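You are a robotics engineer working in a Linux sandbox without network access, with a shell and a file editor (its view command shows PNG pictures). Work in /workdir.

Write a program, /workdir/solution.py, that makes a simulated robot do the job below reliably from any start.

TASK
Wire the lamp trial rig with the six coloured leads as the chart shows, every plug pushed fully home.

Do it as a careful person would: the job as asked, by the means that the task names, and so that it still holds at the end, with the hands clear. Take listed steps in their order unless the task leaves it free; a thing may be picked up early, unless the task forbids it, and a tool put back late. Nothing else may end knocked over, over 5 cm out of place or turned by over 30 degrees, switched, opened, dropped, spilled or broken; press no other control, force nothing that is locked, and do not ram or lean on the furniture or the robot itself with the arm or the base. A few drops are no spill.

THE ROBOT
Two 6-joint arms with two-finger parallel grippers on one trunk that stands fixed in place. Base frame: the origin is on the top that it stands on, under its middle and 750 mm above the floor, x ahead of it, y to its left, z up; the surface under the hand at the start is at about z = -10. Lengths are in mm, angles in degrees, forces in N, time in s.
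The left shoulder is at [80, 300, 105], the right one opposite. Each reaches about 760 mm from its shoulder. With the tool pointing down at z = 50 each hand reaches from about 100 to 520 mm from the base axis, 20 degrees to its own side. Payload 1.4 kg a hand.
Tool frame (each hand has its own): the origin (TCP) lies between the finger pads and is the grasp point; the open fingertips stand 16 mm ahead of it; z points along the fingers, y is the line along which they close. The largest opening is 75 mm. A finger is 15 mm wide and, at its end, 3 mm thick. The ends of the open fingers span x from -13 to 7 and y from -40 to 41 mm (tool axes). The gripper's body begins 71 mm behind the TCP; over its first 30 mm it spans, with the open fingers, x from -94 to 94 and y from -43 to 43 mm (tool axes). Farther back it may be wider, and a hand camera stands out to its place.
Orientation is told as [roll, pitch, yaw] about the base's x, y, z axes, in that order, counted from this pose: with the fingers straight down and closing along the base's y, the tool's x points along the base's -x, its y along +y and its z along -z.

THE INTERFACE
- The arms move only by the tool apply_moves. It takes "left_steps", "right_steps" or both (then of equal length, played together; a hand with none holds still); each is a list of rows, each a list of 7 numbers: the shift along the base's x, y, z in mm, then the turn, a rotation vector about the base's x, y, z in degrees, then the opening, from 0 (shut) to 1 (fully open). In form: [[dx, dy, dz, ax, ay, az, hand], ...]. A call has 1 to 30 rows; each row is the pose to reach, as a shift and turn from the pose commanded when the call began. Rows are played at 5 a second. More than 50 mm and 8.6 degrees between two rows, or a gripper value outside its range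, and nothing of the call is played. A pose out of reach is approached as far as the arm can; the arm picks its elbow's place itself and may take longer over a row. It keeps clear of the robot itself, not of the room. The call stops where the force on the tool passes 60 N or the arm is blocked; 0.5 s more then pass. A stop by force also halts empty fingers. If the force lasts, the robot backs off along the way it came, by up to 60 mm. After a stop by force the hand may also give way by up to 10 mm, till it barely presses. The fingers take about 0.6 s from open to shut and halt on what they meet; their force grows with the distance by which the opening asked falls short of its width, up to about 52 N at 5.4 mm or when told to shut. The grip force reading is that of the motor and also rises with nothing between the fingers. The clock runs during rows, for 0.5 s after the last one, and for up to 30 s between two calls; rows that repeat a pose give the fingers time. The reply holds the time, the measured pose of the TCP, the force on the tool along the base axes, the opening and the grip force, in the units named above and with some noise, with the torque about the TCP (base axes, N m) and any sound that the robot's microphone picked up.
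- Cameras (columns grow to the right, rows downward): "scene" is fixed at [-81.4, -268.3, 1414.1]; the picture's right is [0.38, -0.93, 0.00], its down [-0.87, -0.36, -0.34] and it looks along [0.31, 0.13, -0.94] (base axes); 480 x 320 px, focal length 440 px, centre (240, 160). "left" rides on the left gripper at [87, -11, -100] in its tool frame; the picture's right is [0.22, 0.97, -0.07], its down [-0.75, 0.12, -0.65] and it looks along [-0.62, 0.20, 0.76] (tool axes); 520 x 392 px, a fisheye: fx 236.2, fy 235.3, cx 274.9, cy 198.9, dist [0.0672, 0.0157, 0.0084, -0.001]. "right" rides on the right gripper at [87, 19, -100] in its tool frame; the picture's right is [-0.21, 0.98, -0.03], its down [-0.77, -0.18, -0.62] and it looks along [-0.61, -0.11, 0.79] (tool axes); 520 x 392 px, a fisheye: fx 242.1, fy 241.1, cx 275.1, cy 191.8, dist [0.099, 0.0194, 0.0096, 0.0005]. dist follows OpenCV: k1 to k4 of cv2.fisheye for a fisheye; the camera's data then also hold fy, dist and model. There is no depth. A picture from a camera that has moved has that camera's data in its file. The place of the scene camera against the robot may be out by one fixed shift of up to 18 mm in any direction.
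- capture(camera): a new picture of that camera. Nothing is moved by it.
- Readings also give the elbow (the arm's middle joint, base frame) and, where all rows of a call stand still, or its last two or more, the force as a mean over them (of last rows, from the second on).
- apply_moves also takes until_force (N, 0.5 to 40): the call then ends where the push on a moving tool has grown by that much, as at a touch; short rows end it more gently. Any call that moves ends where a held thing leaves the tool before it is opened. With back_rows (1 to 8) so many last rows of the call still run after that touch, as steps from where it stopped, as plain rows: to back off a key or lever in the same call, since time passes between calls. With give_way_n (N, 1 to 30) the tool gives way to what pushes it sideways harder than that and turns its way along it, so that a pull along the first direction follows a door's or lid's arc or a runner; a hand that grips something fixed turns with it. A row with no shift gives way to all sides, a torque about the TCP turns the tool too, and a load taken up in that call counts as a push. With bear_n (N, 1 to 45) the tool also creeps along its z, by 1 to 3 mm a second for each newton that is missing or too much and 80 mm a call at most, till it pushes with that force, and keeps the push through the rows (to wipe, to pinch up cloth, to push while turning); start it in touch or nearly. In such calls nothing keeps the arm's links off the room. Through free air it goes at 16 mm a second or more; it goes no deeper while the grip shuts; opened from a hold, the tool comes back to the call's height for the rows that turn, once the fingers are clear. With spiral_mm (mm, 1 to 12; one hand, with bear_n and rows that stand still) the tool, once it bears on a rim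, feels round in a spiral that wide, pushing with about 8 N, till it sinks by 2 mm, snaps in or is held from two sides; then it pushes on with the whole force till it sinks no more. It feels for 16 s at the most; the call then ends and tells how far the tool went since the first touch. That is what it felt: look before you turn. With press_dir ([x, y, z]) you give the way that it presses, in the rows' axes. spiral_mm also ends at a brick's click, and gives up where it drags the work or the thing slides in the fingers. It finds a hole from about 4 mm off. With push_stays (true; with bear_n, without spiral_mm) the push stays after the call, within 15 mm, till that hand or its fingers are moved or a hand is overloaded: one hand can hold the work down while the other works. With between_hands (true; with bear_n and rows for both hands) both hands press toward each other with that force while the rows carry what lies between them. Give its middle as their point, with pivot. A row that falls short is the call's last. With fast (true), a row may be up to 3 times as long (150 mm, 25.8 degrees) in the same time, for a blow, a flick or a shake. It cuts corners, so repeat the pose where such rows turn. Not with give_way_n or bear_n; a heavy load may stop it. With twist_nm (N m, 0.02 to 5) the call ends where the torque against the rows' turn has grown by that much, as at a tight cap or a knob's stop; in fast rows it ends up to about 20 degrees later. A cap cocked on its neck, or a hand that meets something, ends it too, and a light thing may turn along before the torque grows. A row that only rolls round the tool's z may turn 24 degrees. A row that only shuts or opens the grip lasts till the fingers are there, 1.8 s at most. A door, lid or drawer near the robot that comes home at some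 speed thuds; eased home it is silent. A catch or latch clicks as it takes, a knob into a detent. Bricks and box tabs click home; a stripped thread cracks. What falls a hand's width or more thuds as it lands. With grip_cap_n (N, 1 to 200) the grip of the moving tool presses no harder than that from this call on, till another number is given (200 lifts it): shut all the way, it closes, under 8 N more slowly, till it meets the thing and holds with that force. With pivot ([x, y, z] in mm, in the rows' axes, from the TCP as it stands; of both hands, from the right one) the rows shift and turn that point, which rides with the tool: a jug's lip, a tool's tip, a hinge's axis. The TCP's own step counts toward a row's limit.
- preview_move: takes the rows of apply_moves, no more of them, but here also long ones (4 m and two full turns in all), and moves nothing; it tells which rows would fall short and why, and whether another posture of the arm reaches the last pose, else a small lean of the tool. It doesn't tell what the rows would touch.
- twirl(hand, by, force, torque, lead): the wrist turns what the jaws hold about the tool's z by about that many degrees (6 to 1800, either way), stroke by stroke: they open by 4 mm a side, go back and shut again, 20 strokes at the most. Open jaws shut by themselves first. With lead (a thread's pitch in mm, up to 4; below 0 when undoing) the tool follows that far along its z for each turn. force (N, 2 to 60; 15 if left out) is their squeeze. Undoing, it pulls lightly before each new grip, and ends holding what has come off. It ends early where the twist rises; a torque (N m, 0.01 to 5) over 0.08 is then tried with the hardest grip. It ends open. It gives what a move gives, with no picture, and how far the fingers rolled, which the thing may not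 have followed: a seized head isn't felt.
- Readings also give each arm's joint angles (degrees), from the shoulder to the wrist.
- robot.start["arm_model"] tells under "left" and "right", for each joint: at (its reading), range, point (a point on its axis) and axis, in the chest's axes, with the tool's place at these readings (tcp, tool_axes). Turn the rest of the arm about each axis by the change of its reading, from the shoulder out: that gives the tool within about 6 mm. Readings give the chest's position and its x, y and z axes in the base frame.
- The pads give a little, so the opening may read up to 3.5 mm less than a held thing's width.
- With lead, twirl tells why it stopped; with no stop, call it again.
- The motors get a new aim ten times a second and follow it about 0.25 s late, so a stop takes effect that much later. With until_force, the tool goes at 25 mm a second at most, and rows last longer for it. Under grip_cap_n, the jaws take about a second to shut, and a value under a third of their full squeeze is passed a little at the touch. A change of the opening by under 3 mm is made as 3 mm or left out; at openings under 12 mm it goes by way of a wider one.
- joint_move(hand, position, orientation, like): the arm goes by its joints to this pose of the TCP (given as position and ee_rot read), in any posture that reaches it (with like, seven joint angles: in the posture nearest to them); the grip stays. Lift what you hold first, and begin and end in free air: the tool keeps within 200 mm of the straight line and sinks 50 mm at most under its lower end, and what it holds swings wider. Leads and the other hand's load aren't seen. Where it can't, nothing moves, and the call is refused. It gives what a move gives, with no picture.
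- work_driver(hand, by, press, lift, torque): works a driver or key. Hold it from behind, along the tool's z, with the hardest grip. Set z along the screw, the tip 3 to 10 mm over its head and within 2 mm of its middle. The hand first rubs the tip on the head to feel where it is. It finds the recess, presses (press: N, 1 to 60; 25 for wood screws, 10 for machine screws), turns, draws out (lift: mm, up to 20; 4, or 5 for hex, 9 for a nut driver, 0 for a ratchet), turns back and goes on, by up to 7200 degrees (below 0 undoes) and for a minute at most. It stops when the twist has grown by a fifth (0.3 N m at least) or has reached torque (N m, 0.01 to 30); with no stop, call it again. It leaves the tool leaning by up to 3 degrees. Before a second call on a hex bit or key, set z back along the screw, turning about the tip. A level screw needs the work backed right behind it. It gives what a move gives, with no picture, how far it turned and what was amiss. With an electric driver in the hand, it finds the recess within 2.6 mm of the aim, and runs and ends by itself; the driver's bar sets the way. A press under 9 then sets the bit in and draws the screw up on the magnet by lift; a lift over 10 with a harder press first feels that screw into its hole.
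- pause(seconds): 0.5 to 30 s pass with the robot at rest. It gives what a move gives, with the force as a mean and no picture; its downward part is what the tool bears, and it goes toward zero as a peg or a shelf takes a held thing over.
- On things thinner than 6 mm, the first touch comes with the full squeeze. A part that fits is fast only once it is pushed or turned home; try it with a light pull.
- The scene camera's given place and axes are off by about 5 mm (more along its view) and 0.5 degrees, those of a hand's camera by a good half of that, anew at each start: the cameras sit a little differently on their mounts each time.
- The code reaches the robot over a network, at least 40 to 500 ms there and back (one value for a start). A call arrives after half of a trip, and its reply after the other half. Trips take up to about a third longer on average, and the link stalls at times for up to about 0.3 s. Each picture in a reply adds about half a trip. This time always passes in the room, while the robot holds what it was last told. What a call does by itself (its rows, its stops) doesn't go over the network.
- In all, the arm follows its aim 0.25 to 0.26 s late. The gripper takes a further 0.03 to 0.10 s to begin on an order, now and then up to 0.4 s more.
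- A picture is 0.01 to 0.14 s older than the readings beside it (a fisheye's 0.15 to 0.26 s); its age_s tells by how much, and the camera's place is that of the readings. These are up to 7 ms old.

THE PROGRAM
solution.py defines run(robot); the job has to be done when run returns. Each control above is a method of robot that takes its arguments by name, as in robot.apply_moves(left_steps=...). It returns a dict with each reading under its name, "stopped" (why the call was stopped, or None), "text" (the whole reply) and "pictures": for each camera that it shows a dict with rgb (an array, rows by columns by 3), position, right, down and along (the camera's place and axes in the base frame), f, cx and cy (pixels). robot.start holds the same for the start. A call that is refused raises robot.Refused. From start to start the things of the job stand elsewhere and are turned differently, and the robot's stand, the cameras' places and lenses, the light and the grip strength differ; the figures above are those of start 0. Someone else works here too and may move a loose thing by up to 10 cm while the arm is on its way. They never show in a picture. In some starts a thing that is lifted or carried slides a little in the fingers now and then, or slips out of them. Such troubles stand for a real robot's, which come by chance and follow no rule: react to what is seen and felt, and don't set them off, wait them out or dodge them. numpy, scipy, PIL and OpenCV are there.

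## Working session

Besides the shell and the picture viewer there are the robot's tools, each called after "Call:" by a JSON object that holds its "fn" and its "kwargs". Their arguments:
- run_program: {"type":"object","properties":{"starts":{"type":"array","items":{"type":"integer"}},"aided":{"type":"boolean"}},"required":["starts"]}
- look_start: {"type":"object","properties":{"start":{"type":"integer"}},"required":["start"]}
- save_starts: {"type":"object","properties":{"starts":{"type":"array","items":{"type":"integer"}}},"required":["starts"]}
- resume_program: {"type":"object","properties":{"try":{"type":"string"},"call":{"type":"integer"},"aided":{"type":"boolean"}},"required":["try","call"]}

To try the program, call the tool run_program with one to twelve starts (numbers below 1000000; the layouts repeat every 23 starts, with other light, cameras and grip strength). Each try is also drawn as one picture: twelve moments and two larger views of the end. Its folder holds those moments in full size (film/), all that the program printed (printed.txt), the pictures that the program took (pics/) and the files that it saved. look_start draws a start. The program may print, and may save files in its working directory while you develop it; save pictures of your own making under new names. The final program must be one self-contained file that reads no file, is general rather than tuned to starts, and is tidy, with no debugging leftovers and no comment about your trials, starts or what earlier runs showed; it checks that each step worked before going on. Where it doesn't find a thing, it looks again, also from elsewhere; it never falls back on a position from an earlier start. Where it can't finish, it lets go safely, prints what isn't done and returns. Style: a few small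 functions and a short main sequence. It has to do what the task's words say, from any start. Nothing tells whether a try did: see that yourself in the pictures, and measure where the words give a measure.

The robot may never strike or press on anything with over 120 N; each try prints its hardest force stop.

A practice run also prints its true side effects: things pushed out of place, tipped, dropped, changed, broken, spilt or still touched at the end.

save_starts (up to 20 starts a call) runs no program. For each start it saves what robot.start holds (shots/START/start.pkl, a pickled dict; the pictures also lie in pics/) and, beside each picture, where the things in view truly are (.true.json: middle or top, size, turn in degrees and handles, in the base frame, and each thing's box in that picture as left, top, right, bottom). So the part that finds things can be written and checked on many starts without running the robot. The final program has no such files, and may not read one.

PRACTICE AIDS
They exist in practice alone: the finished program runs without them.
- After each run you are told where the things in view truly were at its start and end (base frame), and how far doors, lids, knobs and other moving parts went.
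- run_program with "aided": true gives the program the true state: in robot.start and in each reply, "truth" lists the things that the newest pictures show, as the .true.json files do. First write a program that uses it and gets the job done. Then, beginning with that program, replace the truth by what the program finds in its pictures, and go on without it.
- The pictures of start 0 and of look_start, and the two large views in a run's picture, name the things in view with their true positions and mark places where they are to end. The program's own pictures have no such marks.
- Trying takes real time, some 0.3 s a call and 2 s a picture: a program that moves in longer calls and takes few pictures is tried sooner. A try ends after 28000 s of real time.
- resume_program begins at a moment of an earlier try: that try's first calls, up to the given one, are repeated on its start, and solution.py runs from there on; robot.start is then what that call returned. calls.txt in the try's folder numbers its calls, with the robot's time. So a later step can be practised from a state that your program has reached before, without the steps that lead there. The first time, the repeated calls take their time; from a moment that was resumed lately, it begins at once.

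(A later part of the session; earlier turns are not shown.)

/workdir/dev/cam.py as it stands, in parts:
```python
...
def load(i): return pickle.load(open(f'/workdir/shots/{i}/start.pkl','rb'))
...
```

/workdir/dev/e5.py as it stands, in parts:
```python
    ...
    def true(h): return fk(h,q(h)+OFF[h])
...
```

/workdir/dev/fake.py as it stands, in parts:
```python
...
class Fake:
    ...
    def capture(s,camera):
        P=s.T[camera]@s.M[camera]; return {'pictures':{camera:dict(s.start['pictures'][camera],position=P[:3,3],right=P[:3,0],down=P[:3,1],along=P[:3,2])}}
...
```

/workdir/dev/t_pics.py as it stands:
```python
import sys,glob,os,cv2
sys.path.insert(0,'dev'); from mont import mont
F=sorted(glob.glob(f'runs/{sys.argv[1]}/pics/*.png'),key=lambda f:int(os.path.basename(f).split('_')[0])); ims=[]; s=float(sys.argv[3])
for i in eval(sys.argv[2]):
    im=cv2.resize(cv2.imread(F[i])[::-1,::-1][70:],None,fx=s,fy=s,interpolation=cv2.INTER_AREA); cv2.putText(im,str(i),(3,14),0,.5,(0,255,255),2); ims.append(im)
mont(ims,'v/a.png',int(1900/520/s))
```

View /workdir/runs/054_start7039/film.png

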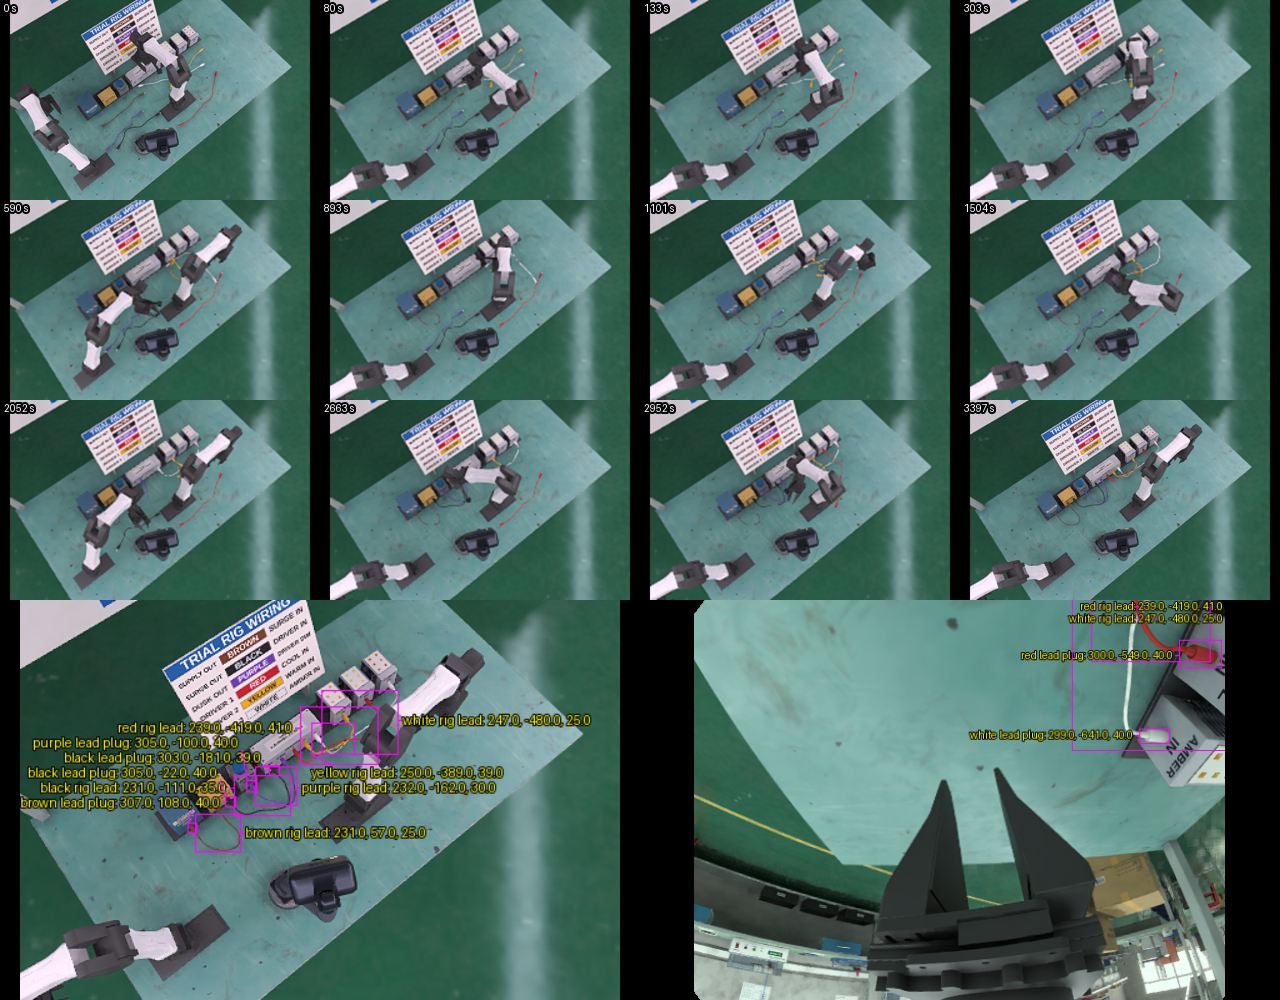

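```bash
cd /workdir; sed -n 145,375p src/g_task.py; python3 dev/t_pics.py 054_start7039 'range(-14,-2)' 0.9
```

```text
    pick_up(grasp.arm, pose @ grasp.grip)
    if grasp.arm.reading("width") < .8:
        raise Trouble("the lead was not gripped")
    lay(cell, grasp.arm, place @ grasp.grip)


def tip_from(mouth, arm):
    return (inv(mouth) @ arm.pose() @ arm.tip)[:3, 3]


def bring_tip(grasp, mouth, place, drift, tolerance):
    """Brings the pin's tip to a place from the mouth; drift, how far it lands from its aim, is renewed."""
    arm = grasp.arm
    for _ in range(4):
        arm.run_up(mouth @ frame(place - drift) @ inv(arm.tip), (4 + .4 * grasp.room) * mouth[:3, 0])
        miss = tip_from(mouth, arm) - place
        drift += miss * (place[0] < 0 or arm.opening > 0, .8, .8)  # in depth only where nothing touches
        if length(drift) > 20:
            raise Trouble("the plug doesn't follow the hand")
        if length(miss * (arm.opening > 0, 1, 1)) < tolerance:
            break


def push_in(cell, arm, mouth, in_hole=False):
    """Pushes harder and harder as long as the pin sinks in straight; tells whether the plug snapped home."""
    arm.heard, lead, first = "", arm.aim - arm.joints, tip_from(mouth, arm)
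    depths, moved = [], np.zeros(3)
    for force in PUSHES:
        astray = moved - np.clip(moved, (-99, -1.2, -1), (99, 1.2, .6))
        rest = arm.reach(mouth @ frame(first + moved - astray) @ inv(arm.tip)) + lead
        with suppress(Trouble):
            arm.push(rest, mouth[:3, :3] @ (force * X - astray))
        if "snap" in arm.heard:
            cell.snap_force = min(cell.snap_force, force)
            return True
        moved = tip_from(mouth, arm) - first
        depths.append(moved[0])
        sinks = in_hole or min(.07 * (force - 7), 1.8) <= depths[-1] - depths[0] < PIN + 3
        if not (sinks or force < cell.snap_force) or length(moved[1:]) > 5 or not holds_plug(arm):
            break
    return False


def draws_out(arm, mouth):
    """Draws the hand back, farther if it stays; tells whether the plug came along."""
    for back in (10, 18):
        with suppress(Trouble):
            arm.slide(mouth @ frame(-back * X) @ inv(arm.tip), step=5)
        if tip_from(mouth, arm)[0] < -2:
            return holds_plug(arm)
    return False


def leave_in(cell, arm, socket, home):
    (cell.filled if home else cell.stuck).add(socket)
    cell.laid.clear()
    release(arm, cell.rig.pose[:3, :3] @ (0, -10, 40))
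    if not home:
        raise Trouble(f"the plug in {socket} is not home")


def tip_to_steer(cell, arm, mouth, seen):
    """The held plug's tip, taken as less slanted than seen where the hand has no room to set it straight."""
    for tip in (seen @ turn(1, slant) for slant in (0, 2, -2, 4, -4, 6, -6, 8, -8)):
        at_home = apply(mouth @ frame(PIN * X) @ inv(tip), HAND_BALLS[:, :3])
        clear = min(box_distance(cell.rig.boxes(), at_home) - HAND_BALLS[:, 3]) > 2
        if holds_plug(arm) and clear and cell.fits(arm, mouth @ inv(tip), gap=-10, floor=20) is not None:
            return tip
    raise Askew("the plug slipped in the fingers")


def plug_in(cell, grasp, plug, socket):
    plug = take(cell, grasp, plug)
    arm, drift, lean = grasp.arm, np.zeros(3), turn(0, grasp.lean)
    as_taken, views = arm.tip, [arm.look()]
    cell.travel(arm, arm.reach(plugging_pose(cell, grasp, socket)), step=20, rest=0)
    views.append(arm.look())
    mouth = see_socket(cell, views[-1], socket) @ lean
    for offset in WIDE_FEELING if is_reversed(grasp) else FEELING:
        bring_tip(grasp, mouth, (-1 - .4 * grasp.room, 0, 0), drift, tolerance=5)
        views.append(arm.look())
        seen = see_held(views[:1] if is_reversed(grasp) else views[-3:], as_taken)
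        arm.tip = tip_to_steer(cell, arm, cell.rig.socket(socket) @ lean, seen)
        mouth = see_socket(cell, views[-1], socket) @ lean
        bring_tip(grasp, mouth, (2.5, *offset), drift, tolerance=1)
        home = push_in(cell, arm, mouth)
        if home or not draws_out(arm, mouth):
            forget(cell, [plug])
            cell.sources[socket] = plug.pose
            return leave_in(cell, arm, socket, home)
    raise Askew(f"the plug didn't go into {socket}")


def regrip(cell, grasp, socket):
    """Takes a new grip on a plug that is only part way in; gives the socket's mouth."""
    arm = grasp.arm
    cell.travel(arm, arm.reach(plugging_pose(cell, grasp, socket)))
    mouth = see_socket(cell, arm.look(), socket) @ turn(0, grasp.lean)
    arm.tip = inv(grasp.grip) @ TIP
    bring_tip(grasp, mouth, (PIN - 4, 0, -1), np.zeros(3), tolerance=2)
    arm.grip(0)
    cell.stuck.remove(socket)
    if not holds_plug(arm):
        raise Trouble(f"no plug is in {socket}")
    return mouth


def press_home(cell, grasp, socket):
    mouth = regrip(cell, grasp, socket)
    leave_in(cell, grasp.arm, socket, push_in(cell, grasp.arm, mouth, in_hole=True))


def take_out(cell, grasp, socket):
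    """Lays a plug that won't go home back on the bench, for a fresh start."""
    regrip(cell, grasp, socket)
    grasp.arm.taken_at = cell.sources[socket] @ grasp.grip
    let_go(cell, grasp.arm)
    check_sockets(cell)


def let_go(cell, arm):
    """Draws what the hand holds clear of the rig and, if it came along, lays it back where it was taken."""
    def at_rig():
        return arm.tip is not None and tip_from(cell.rig.pose, arm)[1] > -8

    for back in (25, 50):
        with suppress(Trouble):
            if at_rig():
                arm.slide(frame(-back * cell.rig.pose[:3, 1]) @ arm.pose(), step=8, rest=1)
    with suppress(Trouble):
        if arm.taken_at is not None and arm.reading("width") > .8 and not at_rig():
            lay(cell, arm, arm.taken_at)
    with suppress(Trouble):
        if arm.opening < OPEN or arm.tip is not None:
            release(arm, 30 * Z)


# ---------------------------------------------------------------- the job

def next_steps(cell, colour, move_first):
    """What can be done next for a lead, the best first; each is a function and its arguments."""
    sockets, taken = cell.chart[colour], cell.filled | cell.stuck
    for socket in cell.stuck.intersection(sockets):
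        yield from ways_to_unstick(cell, socket)
    if taken >= set(sockets):
        return
    plugs = sorted(search(cell, colour), key=lambda plug: apply(inv(cell.rig.pose) @ plug.pose, 100 * X)[0])
    ends = [end for end in zip(plugs[:1] + plugs[-1:], sockets, (1, -1)) if end[1] not in taken]
    if len(plugs) == 1:
        ends.sort(key=lambda end: length((cell.rig.socket(end[1]) - plugs[0].pose)[:3, 3]))
    anchor = next((cell.rig.socket(name)[:3, 3] for name in sockets if name in taken), None)
    for plug in plugs:
        if fenced_in(cell, plug.pose[:3, 3]):
            yield from itertools.islice(ways_to_drag(cell, colour, plug, anchor, anywhere=False), 1)
    moves = (way for end in ends for way in ways_to_move(cell, *end, anchor))
    yield from itertools.islice(moves, move_first)
    for end in ends:
        if anchor is None and is_cramped(cell, end[1]):  # goes first, while the lead can still be laid freely
            yield from itertools.islice(itertools.chain(ways_to_plug(cell, *end), ways_to_move(cell, *end, None)), 1)
    yield from itertools.islice((way for end in ends for way in ways_to_plug(cell, *end)), 2)
    yield from itertools.islice(moves, 1)
    yield from ways_to_drag(cell, colour, next((plug for plug in plugs if plug.score > SURE), None), anchor)


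def step(cell, colour, troubles):
    """Does one step for a lead; from the second trouble in a row on, it chooses another each time."""
    move_first = any(isinstance(trouble, Askew) for trouble in troubles)
    steps = list(itertools.islice(next_steps(cell, colour, move_first), max(len(troubles), 1)))
    if not steps:
        raise Trouble(f"no {colour} plug can be found and reached")
    action, *arguments = steps[-1]
    action(cell, *arguments)


def wire(cell, colour):
    """Works at a lead till both its plugs are home, or too much has failed."""
    troubles = []
    for _ in range(14):
        if cell.filled >= set(cell.chart[colour]) or len(troubles) > 4:
            return
        try:
            step(cell, colour, troubles)
            troubles.clear()
        except Trouble as trouble:
            print(f"{colour} lead: {trouble}")
            troubles.append(trouble)
            for arm in cell.arms:
                let_go(cell, arm)
        cell.hints[colour] = [plug.pose[:3, 3] for plug in loose_plugs(cell, colour)]
        forget(cell, loose_plugs(cell, colour))
        cell.contrast *= 0


def precedence(cell, colour):
    """First the leads that would fence in no other plug, and of those the one nearest to the rig."""
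    others = [plug for plug in cell.plugs if plug.colour != colour and plug.score > SURE]
    distances = [-(inv(cell.rig.pose) @ plug.pose)[1, 3] for plug in loose_plugs(cell, colour)[:2]]
    return sum(in_bow(cell, colour, plug.pose[:3, 3], spare=25) for plug in others), np.mean(distances or [np.inf])


def wire_all(cell):
    for _ in range(6):
        waiting = list(cell.chart)
        while waiting:
            waiting.sort(key=lambda colour: precedence(cell, colour))
            wire(cell, waiting.pop(0))
        with suppress(Trouble):
            check_sockets(cell)
        if cell.filled == set(SOCKETS):
            break


def run(robot):
    cell = Cell(robot)
    try:
        calibrate(cell)
        cell.chart = read_chart(cell)
        wire_all(cell)
    except Trouble as trouble:
        print(trouble)
    cell.park_both()
    missing = sorted(set(SOCKETS) - cell.filled)
    print(f"Not done: no plug is home in {', '.join(missing)}." if missing else "All twelve plugs snapped in.")
```

View /workdir/v/a.png

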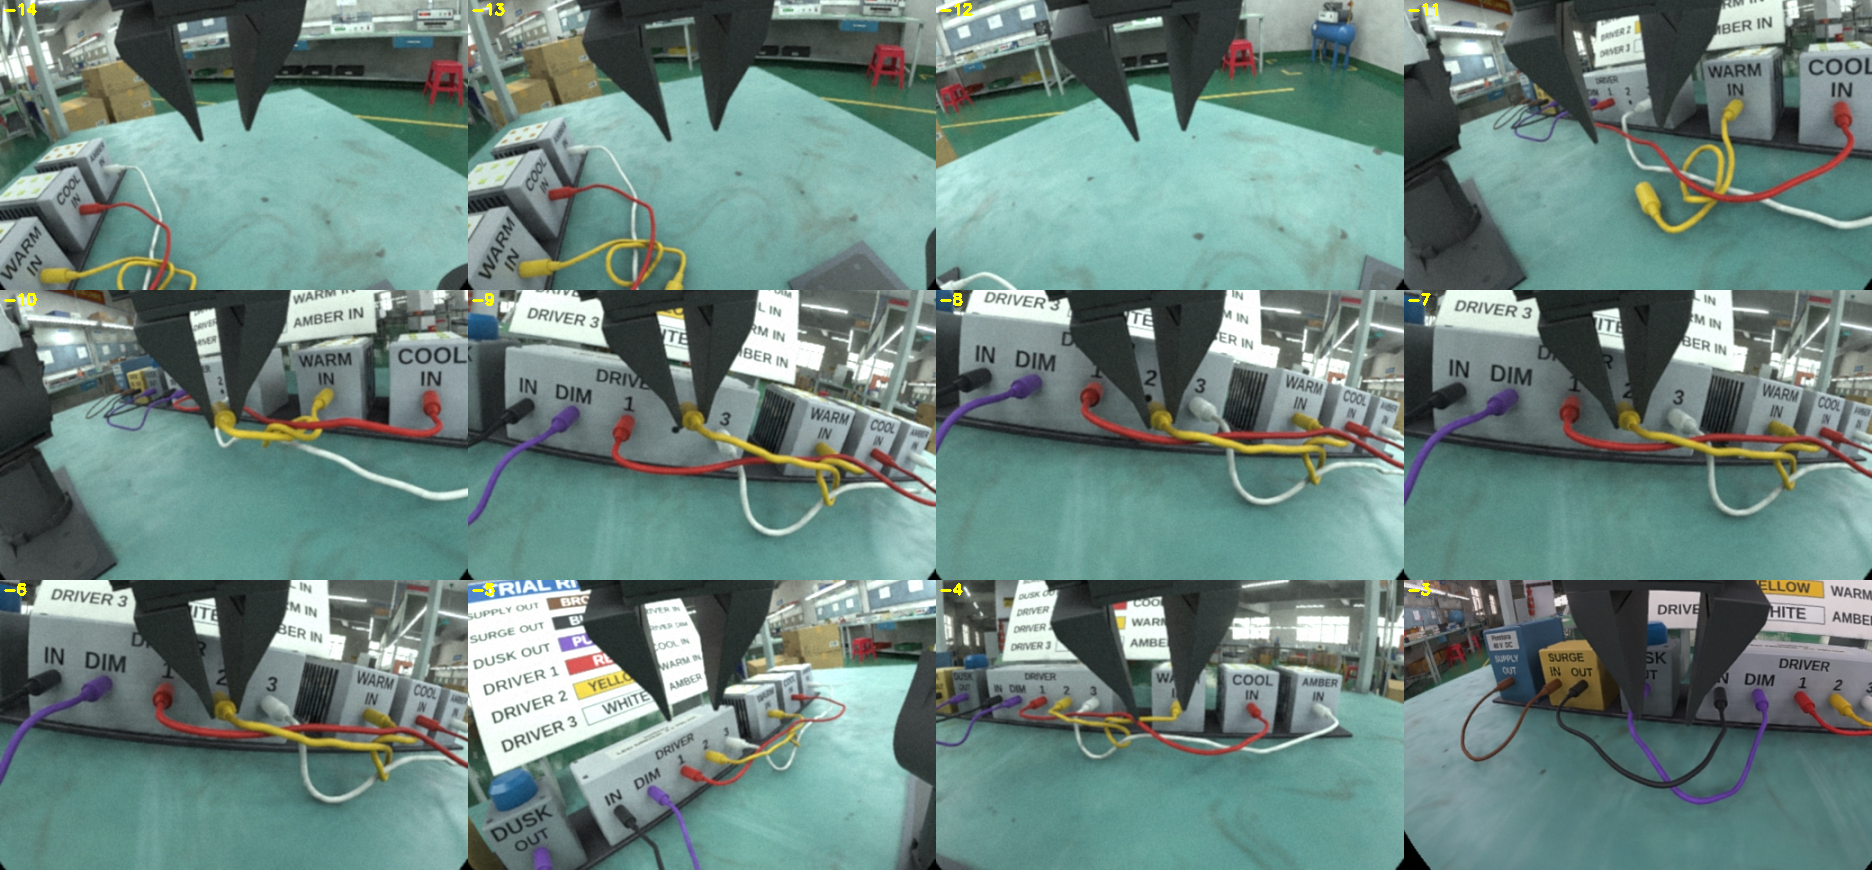

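```bash
cd /workdir; grep -n "PUSHES\|snap_force" src/*.py; sed -n 1,260p src/d_arm.py
```

```text
src/e_cell.py:33:        self.snap_force = 30  # by which a pin that is on its hole has begun to sink
src/g_task.py:63:PUSHES = 7, 17, 25, 32, 38, 43, 47  # in N
src/g_task.py:172:    for force in PUSHES:
src/g_task.py:178:            cell.snap_force = min(cell.snap_force, force)
src/g_task.py:183:        if not (sinks or force < cell.snap_force) or length(moved[1:]) > 5 or not holds_plug(arm):
# ---------------------------------------------------------------- moving an arm

LOWEST, HIGHEST = np.array([[-143, -80, 22, -85, -85, -115], [143, 110, 168, 85, 85, 115]])
STIFFNESS = np.radians([80, 80, 80, 10, 10, 10]) * 1000  # N mm per degree
SWEEP = np.array([6, 6, 5, 4, 3, 1.5])  # how far each joint moves the hand, in mm per degree
HAND_WEIGHT_AT = (-30, 0, -105)
FULL_OPENING = 75
OPEN = 27  # opening of the fingers around a plug
# Spread of: joint zeros, camera mount, foot pose, sag per metre of lever, play.
ERROR_SPREAD = np.array([[2, 2, 2, 2, 2, 2], [3, 3, 3, .3, .3, .3], [3, 3, 3, 1, 1, .1],
                         [.1, 1, 1, 5, 5, 5], [.2, .05, .05, .1, .1, .1]])


class Trouble(Exception):
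    """A step did not work out."""


def loads(joints):
    """The lever of the hand's weight on each joint, in metres."""
    return levers(joints, HAND_WEIGHT_AT)[:, 2] / 1000


def friction(joints):
    """How far each joint comes to rest short of its aim."""
    return (.25, .1, .4, .7, .7, .55) + abs(loads(joints)) * (0, 2.4, 1.4, 0, 0, 0)


def rows_needed(path, shift, angle):
    """For each step of a path of joint angles, if the tool goes by this shift or angle in a row."""
    tools = np.array([links(joints)[-1] for joints in path])
    steps = inv(tools[:-1]) @ tools[1:]
    turns = np.degrees(Rotation.from_matrix(steps[:, :3, :3]).magnitude())
    bends = abs(np.diff(path, axis=0)).max(1)
    return np.max([length(steps[:, :3, 3]) / shift, turns / angle, bends / (1.5 * angle)], 0)


def parking_posture(rig, foot):
    """A posture that is swung as far aside as the rig and its bench allow."""
    for yaw, *bends in [(80, 10, 88, 77)] + [(yaw, -25, 125, 65) for yaw in (60, 40, 20)]:
        sweep = [np.array([share * yaw * np.sign(foot[1]), *bends, 0, 0]) for share in np.linspace(.5, 1, 6)]
        balls = np.vstack([arm_balls(frame(foot), joints) for joints in sweep])
        if min(box_distance(rig.boxes(), balls[:, :3]) - balls[:, 3]) > 45:
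            break
    return sweep[-1]


class Arm:
    """Joint angles are those of the motors; poses are where the tool truly is."""

    def __init__(self, robot, name):
        self.robot, self.name, self.reply = robot, name, robot.start
        self.errors = np.zeros_like(ERROR_SPREAD)
        self.mount = inv(self.read_pose()) @ View(robot.start["pictures"][name]).pose
        self.joints = self.aim = joints_for(frame(-FEET[name]) @ self.read_pose())
        self.play = np.zeros(6)
        self.opening = OPEN
        self.aim_is_known = False
        self.heard = ""
        self.tip = None  # pose of the held plug's tip in the tool's axes
        self.taken_at = None  # pose of the tool when it took what it holds
        self.parked = self.joints
        self.barred = []  # postures at which the arm was held up

    def call(self, control, **arguments):
        try:
            return getattr(self.robot, control)(**arguments)
        except self.robot.Refused as refusal:
            raise Trouble(f"{control} was refused: {refusal}") from refusal

    def reading(self, key):
        return np.array(self.reply[f"{self.name}_{key}"])

    def read_pose(self):
        return nudge([*self.reading("position"), *self.reading("ee_rot")]) @ turn(1, 180)

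    def note(self, read_pose):
        joints = joints_for(frame(-FEET[self.name]) @ read_pose)
        self.play = np.clip(self.play + (joints - self.joints) / .15, -1, 1)
        self.joints = joints

    def foot(self):
        return frame(FEET[self.name]) @ nudge(self.errors[2])

    def bias(self, joints):
        return self.errors[0] + self.errors[3] * loads(joints)

    def pose_at(self, joints, play=0):
        return self.foot() @ links(joints + self.bias(joints) + self.errors[4] * play)[-1]

    def pose(self):
        return self.pose_at(self.joints, self.play)

    def balls(self, joints):
        balls = arm_balls(self.foot(), joints + self.errors[0])
        if self.tip is None:
            return balls
        return np.vstack([balls, [*(self.pose_at(joints) @ self.tip)[:3, 3], RADIUS]])

    def solve(self, pose, margin=0):
        """The joint angles for a pose, or None if it is out of reach."""
        joints = joints_for(inv(self.foot()) @ pose)
        joints = joints - self.bias(joints)
        return joints if np.all((LOWEST + margin < joints) & (joints < HIGHEST - margin)) else None

    def reach(self, pose):
        joints = self.solve(pose, margin=-4)
        if joints is None:
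            raise Trouble(f"the {self.name} arm can't reach")
        return joints

    def place_view(self, view):
        view.tool = self.pose_at(view.joints, view.play)
        view.pose = view.tool @ self.mount @ nudge(self.errors[1])
        return view

    def look(self):
        view = View(self.call("capture", camera=self.name)["pictures"][self.name])
        self.note(view.pose @ inv(self.mount))
        view.arm, view.joints, view.play, view.opening = self, self.joints, self.play, self.reading("width")
        return self.place_view(view)

    def rows(self, aims):
        start, tools = links(self.aim)[-1], np.array([links(aim)[-1] for aim in aims])
        turns = Rotation.from_matrix(tools[:, :3, :3] @ start[:3, :3].T).as_rotvec(degrees=True)
        for before, after in zip(turns, turns[1:]):
            if length(after - before) > 180:  # past half a turn
                after -= 360 * unit(after)
        openings = np.full(len(aims), self.opening / FULL_OPENING)
        return {f"{self.name}_steps": np.c_[tools[:, :3, 3] - start[:3, 3], turns, openings].tolist()}

    def refused_rows(self, aims):
        """The rows for these aims that the robot, which keeps clear of itself, would not play; and why."""
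        text = self.call("preview_move", **self.rows(aims))["text"]
        return [int(row) for row in re.findall(r"\d+", text.split("(")[0])], text

    def may_follow(self, path):
        aims, parts = self.aims_for(path), len(path) // 30 + 1
        return not any(self.refused_rows(aims[part::parts])[0] for part in range(parts))

    def play_aims(self, aims, pace=1):
        """Gives the motors these joint angles as their aims, one for each row; long steps take more rows."""
        corners = np.array([self.aim, *np.clip(aims, LOWEST - 2.5, HIGHEST + 2.5)])
        aims = np.vstack([np.linspace(start, end, int(rows / pace) + 2)[1:] for start, end, rows
                          in zip(corners, corners[1:], rows_needed(corners, 45, 8))])
        for part in np.split(aims, range(30, len(aims), 30)):
            self.reply = self.call("apply_moves", **self.rows(part), fast=pace > 1)
            self.note(self.read_pose())
            self.aim = part[-1]
            self.heard += str(self.reply.get("heard", ""))
            if self.reply["stopped"] or "out of reach" in self.reply["text"]:
                self.aim, self.aim_is_known = self.joints, False
                if "row 1: joint" in self.reply["text"]:  # pushed past its end, from where no row is played
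                    self.renew_aim()
                raise Trouble(f"the {self.name} arm stopped: {self.reply['stopped'] or 'out of reach'}")

    def aims_for(self, path):
        """For a list of joint angles, aims that lie beyond each by what the friction takes."""
        aims, last, ways = [], self.joints, np.clip((self.aim - self.joints) / friction(self.joints), -1, 1)
        for joints in path:
            moving = abs(joints - last) > .1
            ways, last = np.where(moving, np.sign(joints - last), ways), np.where(moving, joints, last)
            aims.append(np.clip(joints + ways * (friction(joints) - self.errors[4]), LOWEST - 2.5, HIGHEST + 2.5))
        return aims

    def follow(self, path, rest=3):
        aims = self.aims_for(path)
        self.play_aims(aims + aims[-1:] * rest)

    def go_warily(self, path, rest):
        """Follows a path; where something holds the arm up, it backs off and bars that place."""
        way_back = np.array([*path[::-1], self.joints])
        try:
            self.follow(path, rest)
        except Trouble:
            if re.search("blocked|force", self.reply["stopped"] or ""):
                here = length(way_back - self.joints).argmin()
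                self.barred.append((way_back[max(here - 1, 0)] + self.joints) / 2)
                self.follow(way_back[min(here + 1, len(path)):][:2])
            raise

    def arc(self, goal, bulge, step):
        """A path to these joint angles whose middle lies by bulge beside the straight way, or None."""
        between = (self.joints + goal) / 2
        ends = self.pose()[:3, 3], self.pose_at(goal)[:3, 3]
        via = sum(ends) / 2 + bulge
        middle = self.solve(frame(via, self.pose_at(between)[:3, :3]), margin=-3)
        if middle is None:
            return None
        shares = np.linspace(0, 1, 21)[:, None]
        path = self.joints + shares * (goal - self.joints) + 4 * shares * (1 - shares) * (middle - between)
        path = np.clip(path, LOWEST - 2.5, HIGHEST + 2.5)
        rows = np.r_[0, np.cumsum(rows_needed(path, step, 6))]
        return interp1d(rows, path, axis=0)(np.linspace(0, rows[-1], int(rows[-1]) + 2)[1:])

    def slide(self, pose, step=15, rest=3):
        """A short straight move."""
        goal = self.reach(pose)
        path = self.arc(goal, 0, step)
        self.follow(np.linspace(self.joints, goal, 12) if path is None else path, rest)

    def run_up(self, pose, way):
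        """Backs off, then comes along this way to a pose with every joint on the move, so that none sticks."""
        goal = self.reach(pose)
        stroke = goal - self.reach(frame(-way) @ pose)
        stroke = np.sign(stroke) * np.maximum(abs(stroke), .8)
        back = np.clip(1 + (self.pose() - pose)[:3, 3] @ way / (way @ way), 0, .7)
        self.follow([self.joints - back * stroke] * 2 + [goal - stroke, *np.linspace(goal - stroke, goal, 7)], rest=2)

    def push(self, rest, force):
        """Pushes for a moment with the held plug's tip, then aims at rest again."""
        self.play_aims([rest + levers(self.joints, self.tip[:3, 3]) @ force / STIFFNESS] * 3 + [rest] * 3, pace=2)

    def grip(self, opening):
        self.opening = opening
        self.play_aims([self.aim] * 3)

    def is_off_aim(self):
        """Whether the arm, at rest in free air, is farther from its supposed aim than friction explains."""
        return np.any(abs(self.aim - self.joints) > 2.5 * friction(self.joints))

    def renew_aim(self):
        """Rows count from the last aim; a move by joints to about where the arm stands makes that known."""
        joints = np.clip(self.joints, LOWEST, HIGHEST)
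        tool = frame(FEET[self.name]) @ links(joints)[-1] @ turn(1, 180)
        angles = Rotation.from_matrix(tool[:3, :3]).as_euler("xyz", degrees=True)
        self.reply = self.call("joint_move", hand=self.name, position=tool[:3, 3].tolist(), orientation=angles.tolist())
        self.aim, self.aim_is_known = joints, True
        self.note(self.read_pose())
```

```bash
cd /workdir; cat dev/hook.py; ls dev | tr '\n' ' '; python3 dev/t_pics.py 054_start7041 'range(20,190,6)' 0.5
```

```text
import pickle as _pk, time as _t, traceback as _tb, copy as _cp, os as _os
np.set_printoptions(precision=1,suppress=True,linewidth=200)
_count_previews=True; VIEWS=[]; CELLS=[]; CALLS=[]; SNAPS={}; EVENTS=[]; _f=open('dev.txt','w'); _t0=_t.time(); _stack=[]
def log(*a): print('%4d %4.0f v%d'%(len(CALLS),max([c[2].get('time_s',0) for c in CALLS[-3:]]+[0]),len(VIEWS)-1),*a,file=_f,flush=True)
_look=Arm.look
def _l(s): v=_look(s); v.call=len(CALLS); v.tip=s.tip; v.why=list(_stack); v.filled=set(getattr(CELLS[0],'filled',())); VIEWS.append(v); return v
Arm.look=_l
_mt=Cell.may_take
def _m(c,s,*j): r=_mt(c,s,*j); EVENTS.append(('may_take',len(CALLS),len(CALLS),[s.name,s.aim,j[-1]],r)); r or log('refusal'); return r
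_mf=Arm.may_follow
def _m2(s,p): r=_mf(s,p); r or log('R'); return r
Arm.may_follow=_m2
Cell.may_take=_m
_ci=Cell.__init__
def _c(s,r): CELLS.append(s); _ci(s,r)
Cell.__init__=_c
def _s(a):
    if isinstance(a,Plug): return '%s%s %.2f'%(a.colour,_s(a.pose),a.score)
    if isinstance(a,Grasp): return '%s(t%.0f,l%d)'%(a.arm.name,np.degrees(np.arctan2(a.grip[0,2],-a.grip[2,2])),a.lean)+('R%d'%a.room if 0<a.room<20 else '')+'F'*int(a.grip[1,1]<0)+('L%.0f'%np.degrees(np.arcsin(a.grip[2,1])) if abs(a.grip[2,1])>.01 else '')
    if isinstance(a,Arm): return a.name
    if isinstance(a,(Cell,View)): return ''
    if isinstance(a,np.ndarray): return '(%.0f,%.0f,%.0f|%.0f)'%(*a[:3,3],heading(a[:3,0])) if a.shape==(4,4) else str(a) if a.size<8 else ''
    if isinstance(a,(tuple,list)): return '['+' '.join(filter(None,map(_s,a)))+']'
    return '%.2f'%a if isinstance(a,float) else str(a)
def _plain(a):
    if isinstance(a,Arm): return a.name
    if isinstance(a,(Cell,View,Exception)): return None
    if isinstance(a,(tuple,list)): return [_plain(x) for x in a]
    return None if isinstance(a,np.ndarray) and a.size>1000 else a
def _state(c):
    d={k:_cp.deepcopy(v) for k,v in c.__dict__.items() if k not in('arms','plugs','views','contrast')}; d['clutter']=d['clutter'].astype(np.float16); d['views']=[(v.arm.name,v.joints,v.marks) for v in c.views]; d['rig']=tuple(c.rig)
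    return dict(cell=d,plugs=[tuple(p) for p in c.plugs],arms=[{k:_cp.deepcopy(v) for k,v in a.__dict__.items() if k not in('robot','reply')} for a in c.arms])
def _wrap(n):
    g=globals()[n]
    def f(*a,**k):
        if n=='step' and _t.time()-_t0>7000: raise RuntimeError('dev time limit')
        if n=='step': SNAPS[len(CALLS)]=_state(a[0]); log('== step',_s([a[1],len(a[2])]))
        if n in('plug_in','move_plug','drag_lead'): log('plan',n,_s(a[2]),_s(a[1]),_s(a[3]))
        if n=='press_home': log('plan',n,_s(a[1]),_s(a[2]))
        _stack.append(n); c0=len(CALLS)
        try: r=g(*a,**k)
        except Trouble as e:
            if n=='step': log('TROUBLE',e)
            raise
        finally: _stack.pop()
        EVENTS.append((n,c0,len(CALLS),_plain(a),_plain(r)))
        if n=='take': log(n,a[1].arm.reading('width'),a[1].arm.tip[:3,3])
        elif n=='push_in': log(n,r)
        elif n not in('step','bring_tip','plug_in','move_plug','drag_lead'): log(n,_s(a) if n in('look_at',) else '',_s(r))
        return r
    globals()[n]=f
for _n in 'step hover take push_in look_at lay plug_in move_plug drag_lead let_go bring_tip check_sockets read_chart press_home way_back'.split():
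    if _n in globals(): _wrap(_n)
_br=best_reading; _last=[0]
def best_reading(s):
    r=_br(s)
    if _last[0]!=len(VIEWS): _last[0]=len(VIEWS); log('plain',np.sort(r[1])[:3],r[1].argsort()[:3])
    return r
_ss=see_socket
def see_socket(c,v,n):
    r=_ss(c,v,n); a=v.arm
    if a.tip is not None: log('    F',1.5 if 'bring_tip' in _stack else 0,'tip',tip_from(r,a))
    return r
_sh=see_held
def see_held(v,t):
    r=_sh(v,t); d=inv(t)@r; log('held(%.1f,%.1f,%.0f)'%(*d[1:3,3],np.degrees(d[2,0]))); return r
_tf=tip_from
def tip_from(m,a):
    r=_tf(m,a)
    if _stack[-1] in('bring_tip','push_in'): log('    F',1.5 if _stack[-1]=='bring_tip' else 'p','tip',r)
    return r
class _R:
    def __init__(s,r): s.r=r; s.start=r.start; s.Refused=r.Refused
    def __getattr__(s,n):
        def f(**k):
            r=getattr(s.r,n)(**k)
            if n=='preview_move':
                if _count_previews: CALLS.append((n,{},{'text':r['text']}))
                return r
            CALLS.append((n,k,{a:b for a,b in r.items() if a!='pictures'}))
            x={a:r[a] for a in set(r)-set(s.start) if 'mean' not in a and 'allow' not in a and 'hardest' not in a and a not in('taken','truth','stops so far')}
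            if x or r['stopped']: log('EXTRA',x,r['stopped'])
            return r
        return f
_run=run
_wa=wire_all
def wire_all(c):
    c.filled|=set(globals().get('FILLED',())); c.__dict__.setdefault('sources',{})
    for k,(x,y,a) in globals().get('SOURCES',{}).items(): c.stuck.add(k); c.sources[k]=frame((x,y,c.rig.bench()+RADIUS))@turn(2,a)
    _wa(c)
def _resume(robot,name,call):
    S=_pk.load(open(f'/workdir/runs/{name}/log.pkl','rb'))['snaps'][call]; c=Cell.__new__(Cell); c.doubt=0; c.stuck=set(globals().get('STUCK',())); c.__dict__.update(S['cell']); c.clutter=c.clutter.astype(float); c.rig=Rig(*c.rig); CELLS.append(c)
    c.plugs=[Plug(*p) for p in S['plugs']]; c.arms=[]
    for d in S['arms']: a=Arm.__new__(Arm); a.__dict__.update(d); a.robot=robot; a.reply=robot.start; c.arms.append(a)
    CALLS.extend([('old',{},{})]*call); c.contrast=0*BENCH_MAP
    c.views=[type('V',(),dict(arm=c.arms[n=='right'],joints=j,marks=m)) for n,j,m in c.views]; wire_all(c)
    for a in c.arms: c.park(a)
def run(robot):
    if 'FILLED' in globals(): robot.start['pictures']={n:robot.capture(camera=n)['pictures'][n] for n in ('scene','left','right')}
    try: _resume(_R(robot),*RESUME) if 'RESUME' in globals() else _run(_R(robot))
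    except Exception as e: log(_tb.format_exc()); print('CRASH',repr(e))
    finally:
        c=CELLS[0]; log('end',sorted(set(SOCKETS)-c.filled),'real %.0f'%(_t.time()-_t0))
        _pk.dump(dict(numbers=[*c.rig.pose[:3,3],heading(c.rig.pose[:,1]),c.rig.size],errors=[a.errors for a in c.arms],calls=CALLS,start=robot.start,snaps=SNAPS,events=EVENTS,
                      views=[dict(v.__dict__,arm=v.arm.name,rgb=None) for v in VIEWS]),open('log.pkl','wb'))
R.txt build.sh cache_019_start3.pkl cache_019_start4.pkl cache_023_start15.pkl cache_023_start6.pkl cache_024_start12.pkl cache_024_start22.pkl cache_025_start46.pkl cache_025_start47.pkl cache_025_start48.pkl cache_025_start51.pkl cache_025_start53.pkl cache_026_start89.pkl cache_027_start55.pkl cache_027_start56.pkl cache_027_start57.pkl cache_031_start59.pkl cache_031_start60.pkl cache_031_start62.pkl cache_031_start77.pkl cache_032_start112.pkl cache_032_start63.pkl cache_032_start64.pkl cache_032_start65.pkl cache_032_start67.pkl cache_033_start116.pkl cache_033_start93.pkl cal0.pkl cal23.pkl cam.py crop.py e10.py e11.py e12.py e2.py e3.py e4.py e5.py e6.py e7.py e8.py e9.py ed.py fake.py fitkin.py front.png hook.py kin.py lib.py mont.py pnp_truth.py rigmeasure.py rigs.pkl sfm.py sm.py src_033 src_038 src_040 src_041 src_044 src_045 src_048 src_049 src_053 t.py t_aim.py t_blk.py t_br.py t_cal.py t_cal2.py t_cal3.py t_calgap.py t_calls.py t_calsim.py t_cap.py t_chart.py t_chart2.py t_col.py t_col2.py t_det.py t_dim.py t_dir.py t_dirset.py t_end.py t_f.py t_gap.py t_guess.py t_held.py t_hov.py t_hov2.py t_in.py t_lay.py t_lead.py t_near.py t_o.py t_one.py t_ov.py t_p.py t_path.py t_path2.py t_pick.py t_pics.py t_pitch.py t_plan.py t_plan2.py t_push.py t_push2.py t_push3.py t_rb.py t_reach.py t_read.py t_read0.py t_read2.py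 t_sc.py t_sc2.py t_self.py t_snap.py t_snap2.py t_spot.py t_step.py t_trb.py t_unused.py t_why.py Traceback (most recent call last):
  File "/workdir/dev/t_pics.py", line 5, in <module>
    im=cv2.resize(cv2.imread(F[i])[::-1,::-1][70:],None,fx=s,fy=s,interpolation=cv2.INTER_AREA); cv2.putText(im,str(i),(3,14),0,.5,(0,255,255),2); ims.append(im)
                             ~^^^
IndexError: list index out of range
```

View /workdir/v/a.png

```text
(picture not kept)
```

```bash
cd /workdir; ls runs/054_start7041/pics/*.png | wc -l; ls runs/054_start7041/pics | head -8; cat dev/t_snap.py dev/t_snap2.py; python3 dev/t_pics.py 054_start7041 'range(12,94,3)' 0.5
```

```text
95
000_left.json
000_left.png
000_right.json
000_right.png
000_scene.json
000_scene.png
001_scene.json
001_scene.png
import sys,re,glob
P=[7,17,25,32,38,43,47]+[99]*50
for f in sorted(glob.glob('runs/*/dev.txt')):
    run=f.split('/')[1]
    if run<sys.argv[1]: continue
    o=[]; n=0
    for l in open(f):
        m=re.search(r'plan plug_in \S+ \S+ (\w)\w+\((\S+) (.*)',l)
        if m: who=m[1]+m[3][:3]+m[3][-1]+('F' if m[2].endswith('F') else ''); tries=[]
        if ' F p ' in l: n+=1
        if 'push_in' in l:
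            if 'True' in l: o.append((P[n-1],who+''.join('/%d'%t for t in tries if t>=43)))
            else: tries.append(P[n-2])
            n=0
    o.sort(); med=o[len(o)//2][0] if o else 0
    print(run[:3],run[9:],' '.join('%d%s'%(p,w if p>med or '/' in w else '') for p,w in o))
exec(open('dev/lib.py').read())
rows=[]
for f in sorted(glob.glob('runs/03*/log.pkl')):
    run=f.split('/')[1]; D=pickle.load(open(f,'rb')); C=D['calls']; rig=rig_at(*D['numbers']); R=[]
    arms={n:Arm(type('R',(),dict(start=D['start'])),n) for n in FEET}
    for a,e in zip(arms.values(),D['errors']): a.errors=e
    for n,c0,c1,a,r in D['events']:
        if n=='push_in' and (r or c1-c0==7):
            arm=arms[a[1]]; mouth=a[2]; arm.reply=C[c0-1][2]; arm.note(arm.read_pose()); T=inv(mouth)@arm.pose()@turn(1,180)
            s=min(SOCKETS,key=lambda s:length((rig.socket(s)-mouth)[:3,3])); vi=max(i for i,v in enumerate(D['views']) if v['call']<=c0)
            R.append([PUSHES[min(c1-c0-1,6)]+10*(not r),run,c0,vi,a[1][0],s,Rotation.from_matrix(T[:3,:3]).as_euler('xyz',degrees=True).round(1),T[:3,3].round(1),arm.joints.round()])
    med=np.median([r[0] for r in R]); rows+=[[r[0]-med]+r for r in R]
rows.sort(key=lambda r:-r[0]); pickle.dump(rows,open('/tmp/rows.pkl','wb'))
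for r in rows[:10]: print(*r)
print('least tilt')
for r in sorted([r for r in rows if abs(r[7][2])<90],key=lambda r:-r[7][1])[:12]: print(*r)
print('most yaw')
for r in sorted([r for r in rows if abs(r[7][2])<90],key=lambda r:-abs(r[7][2]))[:8]: print(*r)
print('left, yawed')
for r in sorted([r for r in rows if r[5]=='l'],key=lambda r:r[9][0])[:10]: print(*r)
```

View /workdir/v/a.png

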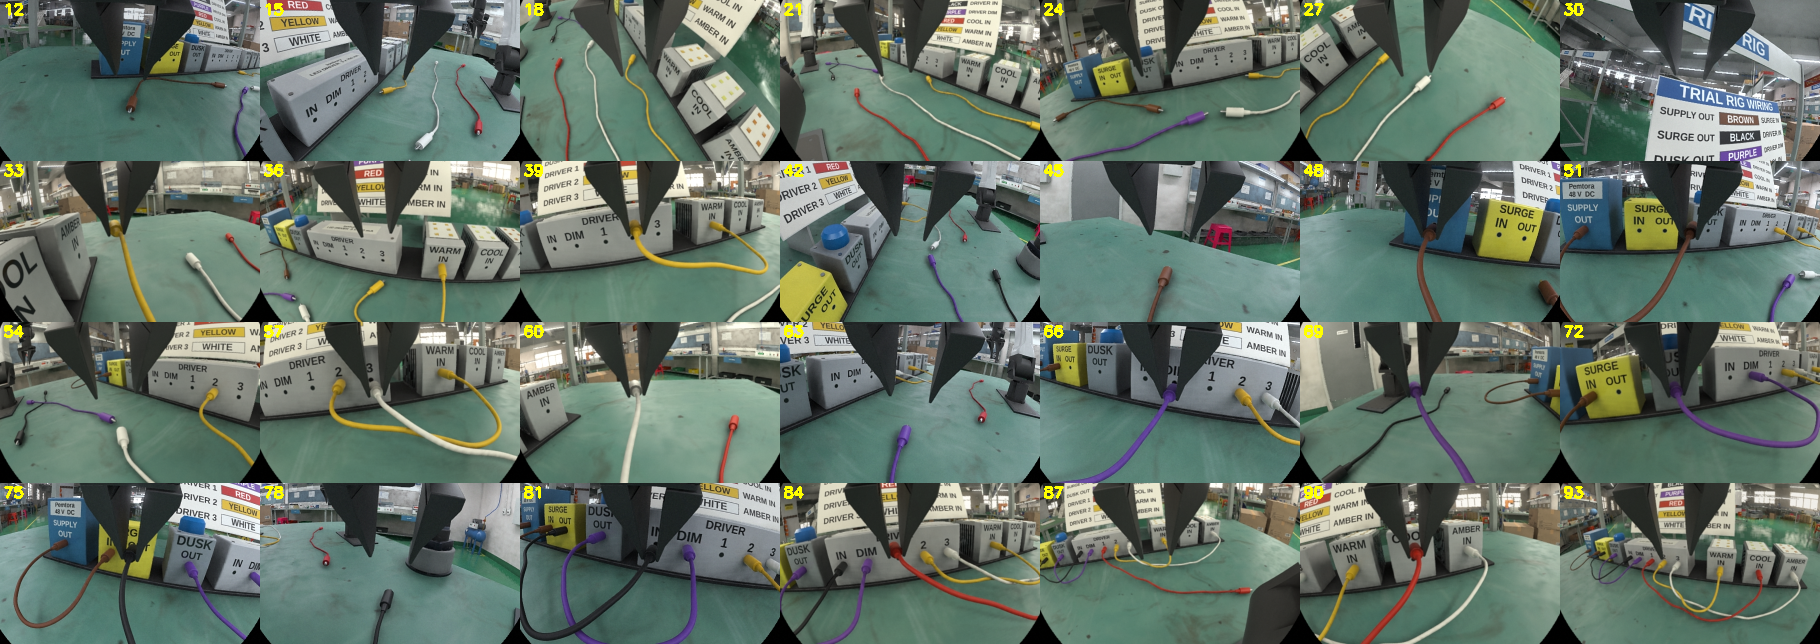

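```bash
cd /workdir; python3 - <<'E'
L=[l.split() for l in open('runs/054_start7041/calls.txt')]
print(L[:3])
n=2
out=[]
for l in L:
    if l[-1]=='capture': n+=1
    if 50<=n<=54 or 74<=n<=77: out.append('%s:%s:%s%s'%(l[0],l[1],l[-1][:3],n if l[-1]=='capture' else ''))
print(' '.join(out))
E
python3 - <<'E'
import glob,json
f=sorted(glob.glob('/workdir/shots/*/pics/*.true.json'))[0]; d=json.load(open(f)); print(f); print(str(d)[:1200])
E
```

```text
[['1', '0.1', 's', 'capture'], ['2', '0.3', 's', 'capture'], ['3', '0.6', 's', 'capture']]
251:360.8:cap50 252:362.9:app 253:364.6:app 254:366.0:app 255:367.7:app 256:367.9:cap51 257:368.1:pre 258:369.7:app 259:369.9:cap52 260:373.1:app 261:373.2:cap53 262:376.4:app 263:379.4:app 264:381.3:app 265:383.6:app 266:385.4:app 267:386.8:app 268:388.1:app 269:388.2:pre 270:388.4:pre 271:388.5:pre 272:388.7:pre 273:388.9:pre 274:389.0:pre 275:389.2:pre 276:389.3:pre 277:393.2:app 278:394.1:joi 279:394.4:pre 280:400.6:app 281:402.1:app 282:402.2:cap54 283:404.5:app 284:406.2:app 285:407.6:app 286:409.3:app 440:624.0:cap74 441:624.2:pre 442:627.9:app 443:628.0:cap75 444:631.2:app 445:631.3:cap76 446:634.5:app 447:637.6:app 448:639.4:app 449:641.7:app 450:644.3:app 451:646.0:app 452:647.5:app 453:648.7:app 454:648.9:pre 455:649.0:pre 456:652.5:app 457:653.4:joi 458:653.5:cap77 459:654.9:pre 460:655.0:pre 461:655.2:pre 462:655.4:pre 463:655.5:pre 464:655.7:pre 465:659.7:app 466:661.2:app
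/workdir/shots/0/pics/000_left.true.json
{'time_s': 0.0, 'things': [{'name': 'brown rig lead', 'centre': [354.0, 109.0, -7.0], 'corners': [[305.0, 212.0, -4.0], [305.0, 212.0, -4.0], [361.0, -11.0, -4.0], [361.0, -11.0, -4.0]], 'top_z': -4.0, 'box': [-16, -1, 180, 102]}, {'name': 'brown lead plug', 'centre': [298.0, 231.0, -3.0], 'size': [13.0, 13.0, 43.0], 'yaw': 26.0, 'tilt': 90, 'foot_top_z': [-10.0, 3.0], 'box': [176, -18, 228, 7]}, {'name': 'brown lead plug', 'centre': [358.0, -30.0, -3.0], 'size': [13.0, 13.0, 43.0], 'yaw': 170.0, 'tilt': 90, 'foot_top_z': [-10.0, 4.0], 'box': [-10, 51, -2, 61]}, {'name': 'black rig lead', 'centre': [202.0, 20.0, -7.0], 'corners': [[193.0, 146.0, -4.0], [193.0, 146.0, -4.0], [162.0, -106.0, -4.0], [162.0, -106.0, -4.0]], 'top_z': -4.0}, {'name': 'black lead plug', 'centre': [186.0, 164.0, -3.0], 'size': [13.0, 13.0, 43.0], 'yaw': 24.0, 'tilt': 90, 'foot_top_z': [-11.0, 4.0]}, {'name': 'black lead plug', 'centre': [154.0, -124.0, -3.0], 'size': [13.0, 13.0, 43.0], 'yaw': 153.0, 'tilt': 90, 'foot_top_z': [-10.0, 4.0]}, {'name': 'purple rig lead', 'centre': [279.0, 173.0, -7.0], 'corners': [[206.0, 262.0, -4.0], [206.0, 262.0, -4.0], [296.0, 58.0, -4.0], [306.0, 74.0, -5.0]], 'top_z': 
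```

```bash
cd /workdir; cp solution.py dev/solution_054.py; cat > solution.py <<'E'
def show(robot, tag):
    for cam in ("left", "scene"):
        r = robot.capture(camera=cam)
        t = r["truth"]
        t = t["things"] if isinstance(t, dict) else t
        print(tag, cam, [(x["name"][:5], x["centre"], x.get("yaw"), x.get("tilt")) for x in t if "plug" in x["name"] and x["centre"][2] > 15 and x["name"][:2] in ("br", "bl")])
def run(robot):
    print({k: v for k, v in robot.start.items() if k in ("heard", "left_position", "left_width", "left_ft_force", "right_width")})
    show(robot, "a")
    robot.pause(seconds=3)
    show(robot, "b")
E
```

```text
(no output)
```

Call:
{"fn": "resume_program", "kwargs": {"try": "054_start7041", "call": 266, "aided": true}}

```text
start 7041: the program ran to its end; ended at 390 s after 5 calls; force stops 0; side effects: tr brown lead b is still touched; picture: runs/055_start7041/film.png
truly, at the start (base frame, mm): brown rig lead middle [390.0, 204.0, -1.0]; brown lead plug middle [332.0, 307.0, 3.0], turned -118.0 degrees; brown lead plug middle [348.0, 75.0, 3.0], turned -32.0 degrees; black rig lead middle [176.0, 190.0, -1.0]; black lead plug middle [203.0, 338.0, 3.0], turned 173.0 degrees; black lead plug middle [154.0, 42.0, 3.0], turned -3.0 degrees; purple rig lead middle [243.0, 141.0, 0.0]; purple lead plug middle [151.0, 251.0, 3.0], turned -120.0 degrees; purple lead plug middle [304.0, 9.0, 2.0], turned 15.0 degrees; red rig lead middle [200.0, -307.0, -1.0]; red lead plug middle [197.0, -105.0, 2.0], turned -16.0 degrees; red lead plug middle [155.0, -503.0, 2.0], turned 149.0 degrees; yellow rig lead middle [375.0, -300.0, -1.0]; yellow lead plug middle [397.0, -156.0, 3.0], turned -36.0 degrees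; yellow lead plug middle [385.0, -454.0, 3.0], turned -179.0 degrees; white rig lead middle [285.0, -251.0, -1.0]
truly, at the end (base frame, mm): brown rig lead middle [340.0, 252.0, 28.0]; brown lead plug middle [419.0, 302.0, 38.0], turned 86.0 degrees; brown lead plug middle [417.0, 212.0, 38.0], turned -91.0 degrees; black rig lead middle [176.0, 190.0, -1.0]; black lead plug middle [203.0, 338.0, 3.0], turned 173.0 degrees; black lead plug middle [154.0, 42.0, 3.0], turned -3.0 degrees; purple rig lead middle [243.0, 141.0, 0.0]; purple lead plug middle [151.0, 251.0, 3.0], turned -120.0 degrees; purple lead plug middle [304.0, 9.0, 2.0], turned 15.0 degrees; red rig lead middle [200.0, -307.0, -1.0]; red lead plug middle [197.0, -105.0, 2.0], turned -16.0 degrees; red lead plug middle [155.0, -503.0, 2.0], turned 149.0 degrees; yellow rig lead middle [345.0, -196.0, 27.0]; yellow lead plug middle [419.0, -114.0, 38.0], turned -83.0 degrees; yellow lead plug middle [420.0, -263.0, 38.0], turned -104.0 degrees; white rig lead middle [285.0, -251.0, -1.0]
{'left_position': [403.0, 210.5, 54.0], 'left_ft_force': [1.7, -1.1, -2.9], 'left_width': 12.4, 'right_width': 27.3, 'heard': 'snap'}
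a left [('brown', [419.0, 302.0, 38.0], 86.0, 91), ('brown', [417.0, 212.0, 38.0], -91.0, 90)]
a scene [('brown', [419.0, 302.0, 38.0], 86.0, 91), ('brown', [417.0, 212.0, 38.0], -91.0, 90)]
b left [('brown', [419.0, 302.0, 38.0], 86.0, 91), ('brown', [417.0, 212.0, 38.0], -91.0, 90)]
b scene [('brown', [419.0, 302.0, 38.0], 86.0, 91), ('brown', [417.0, 212.0, 38.0], -91.0, 90)]
```

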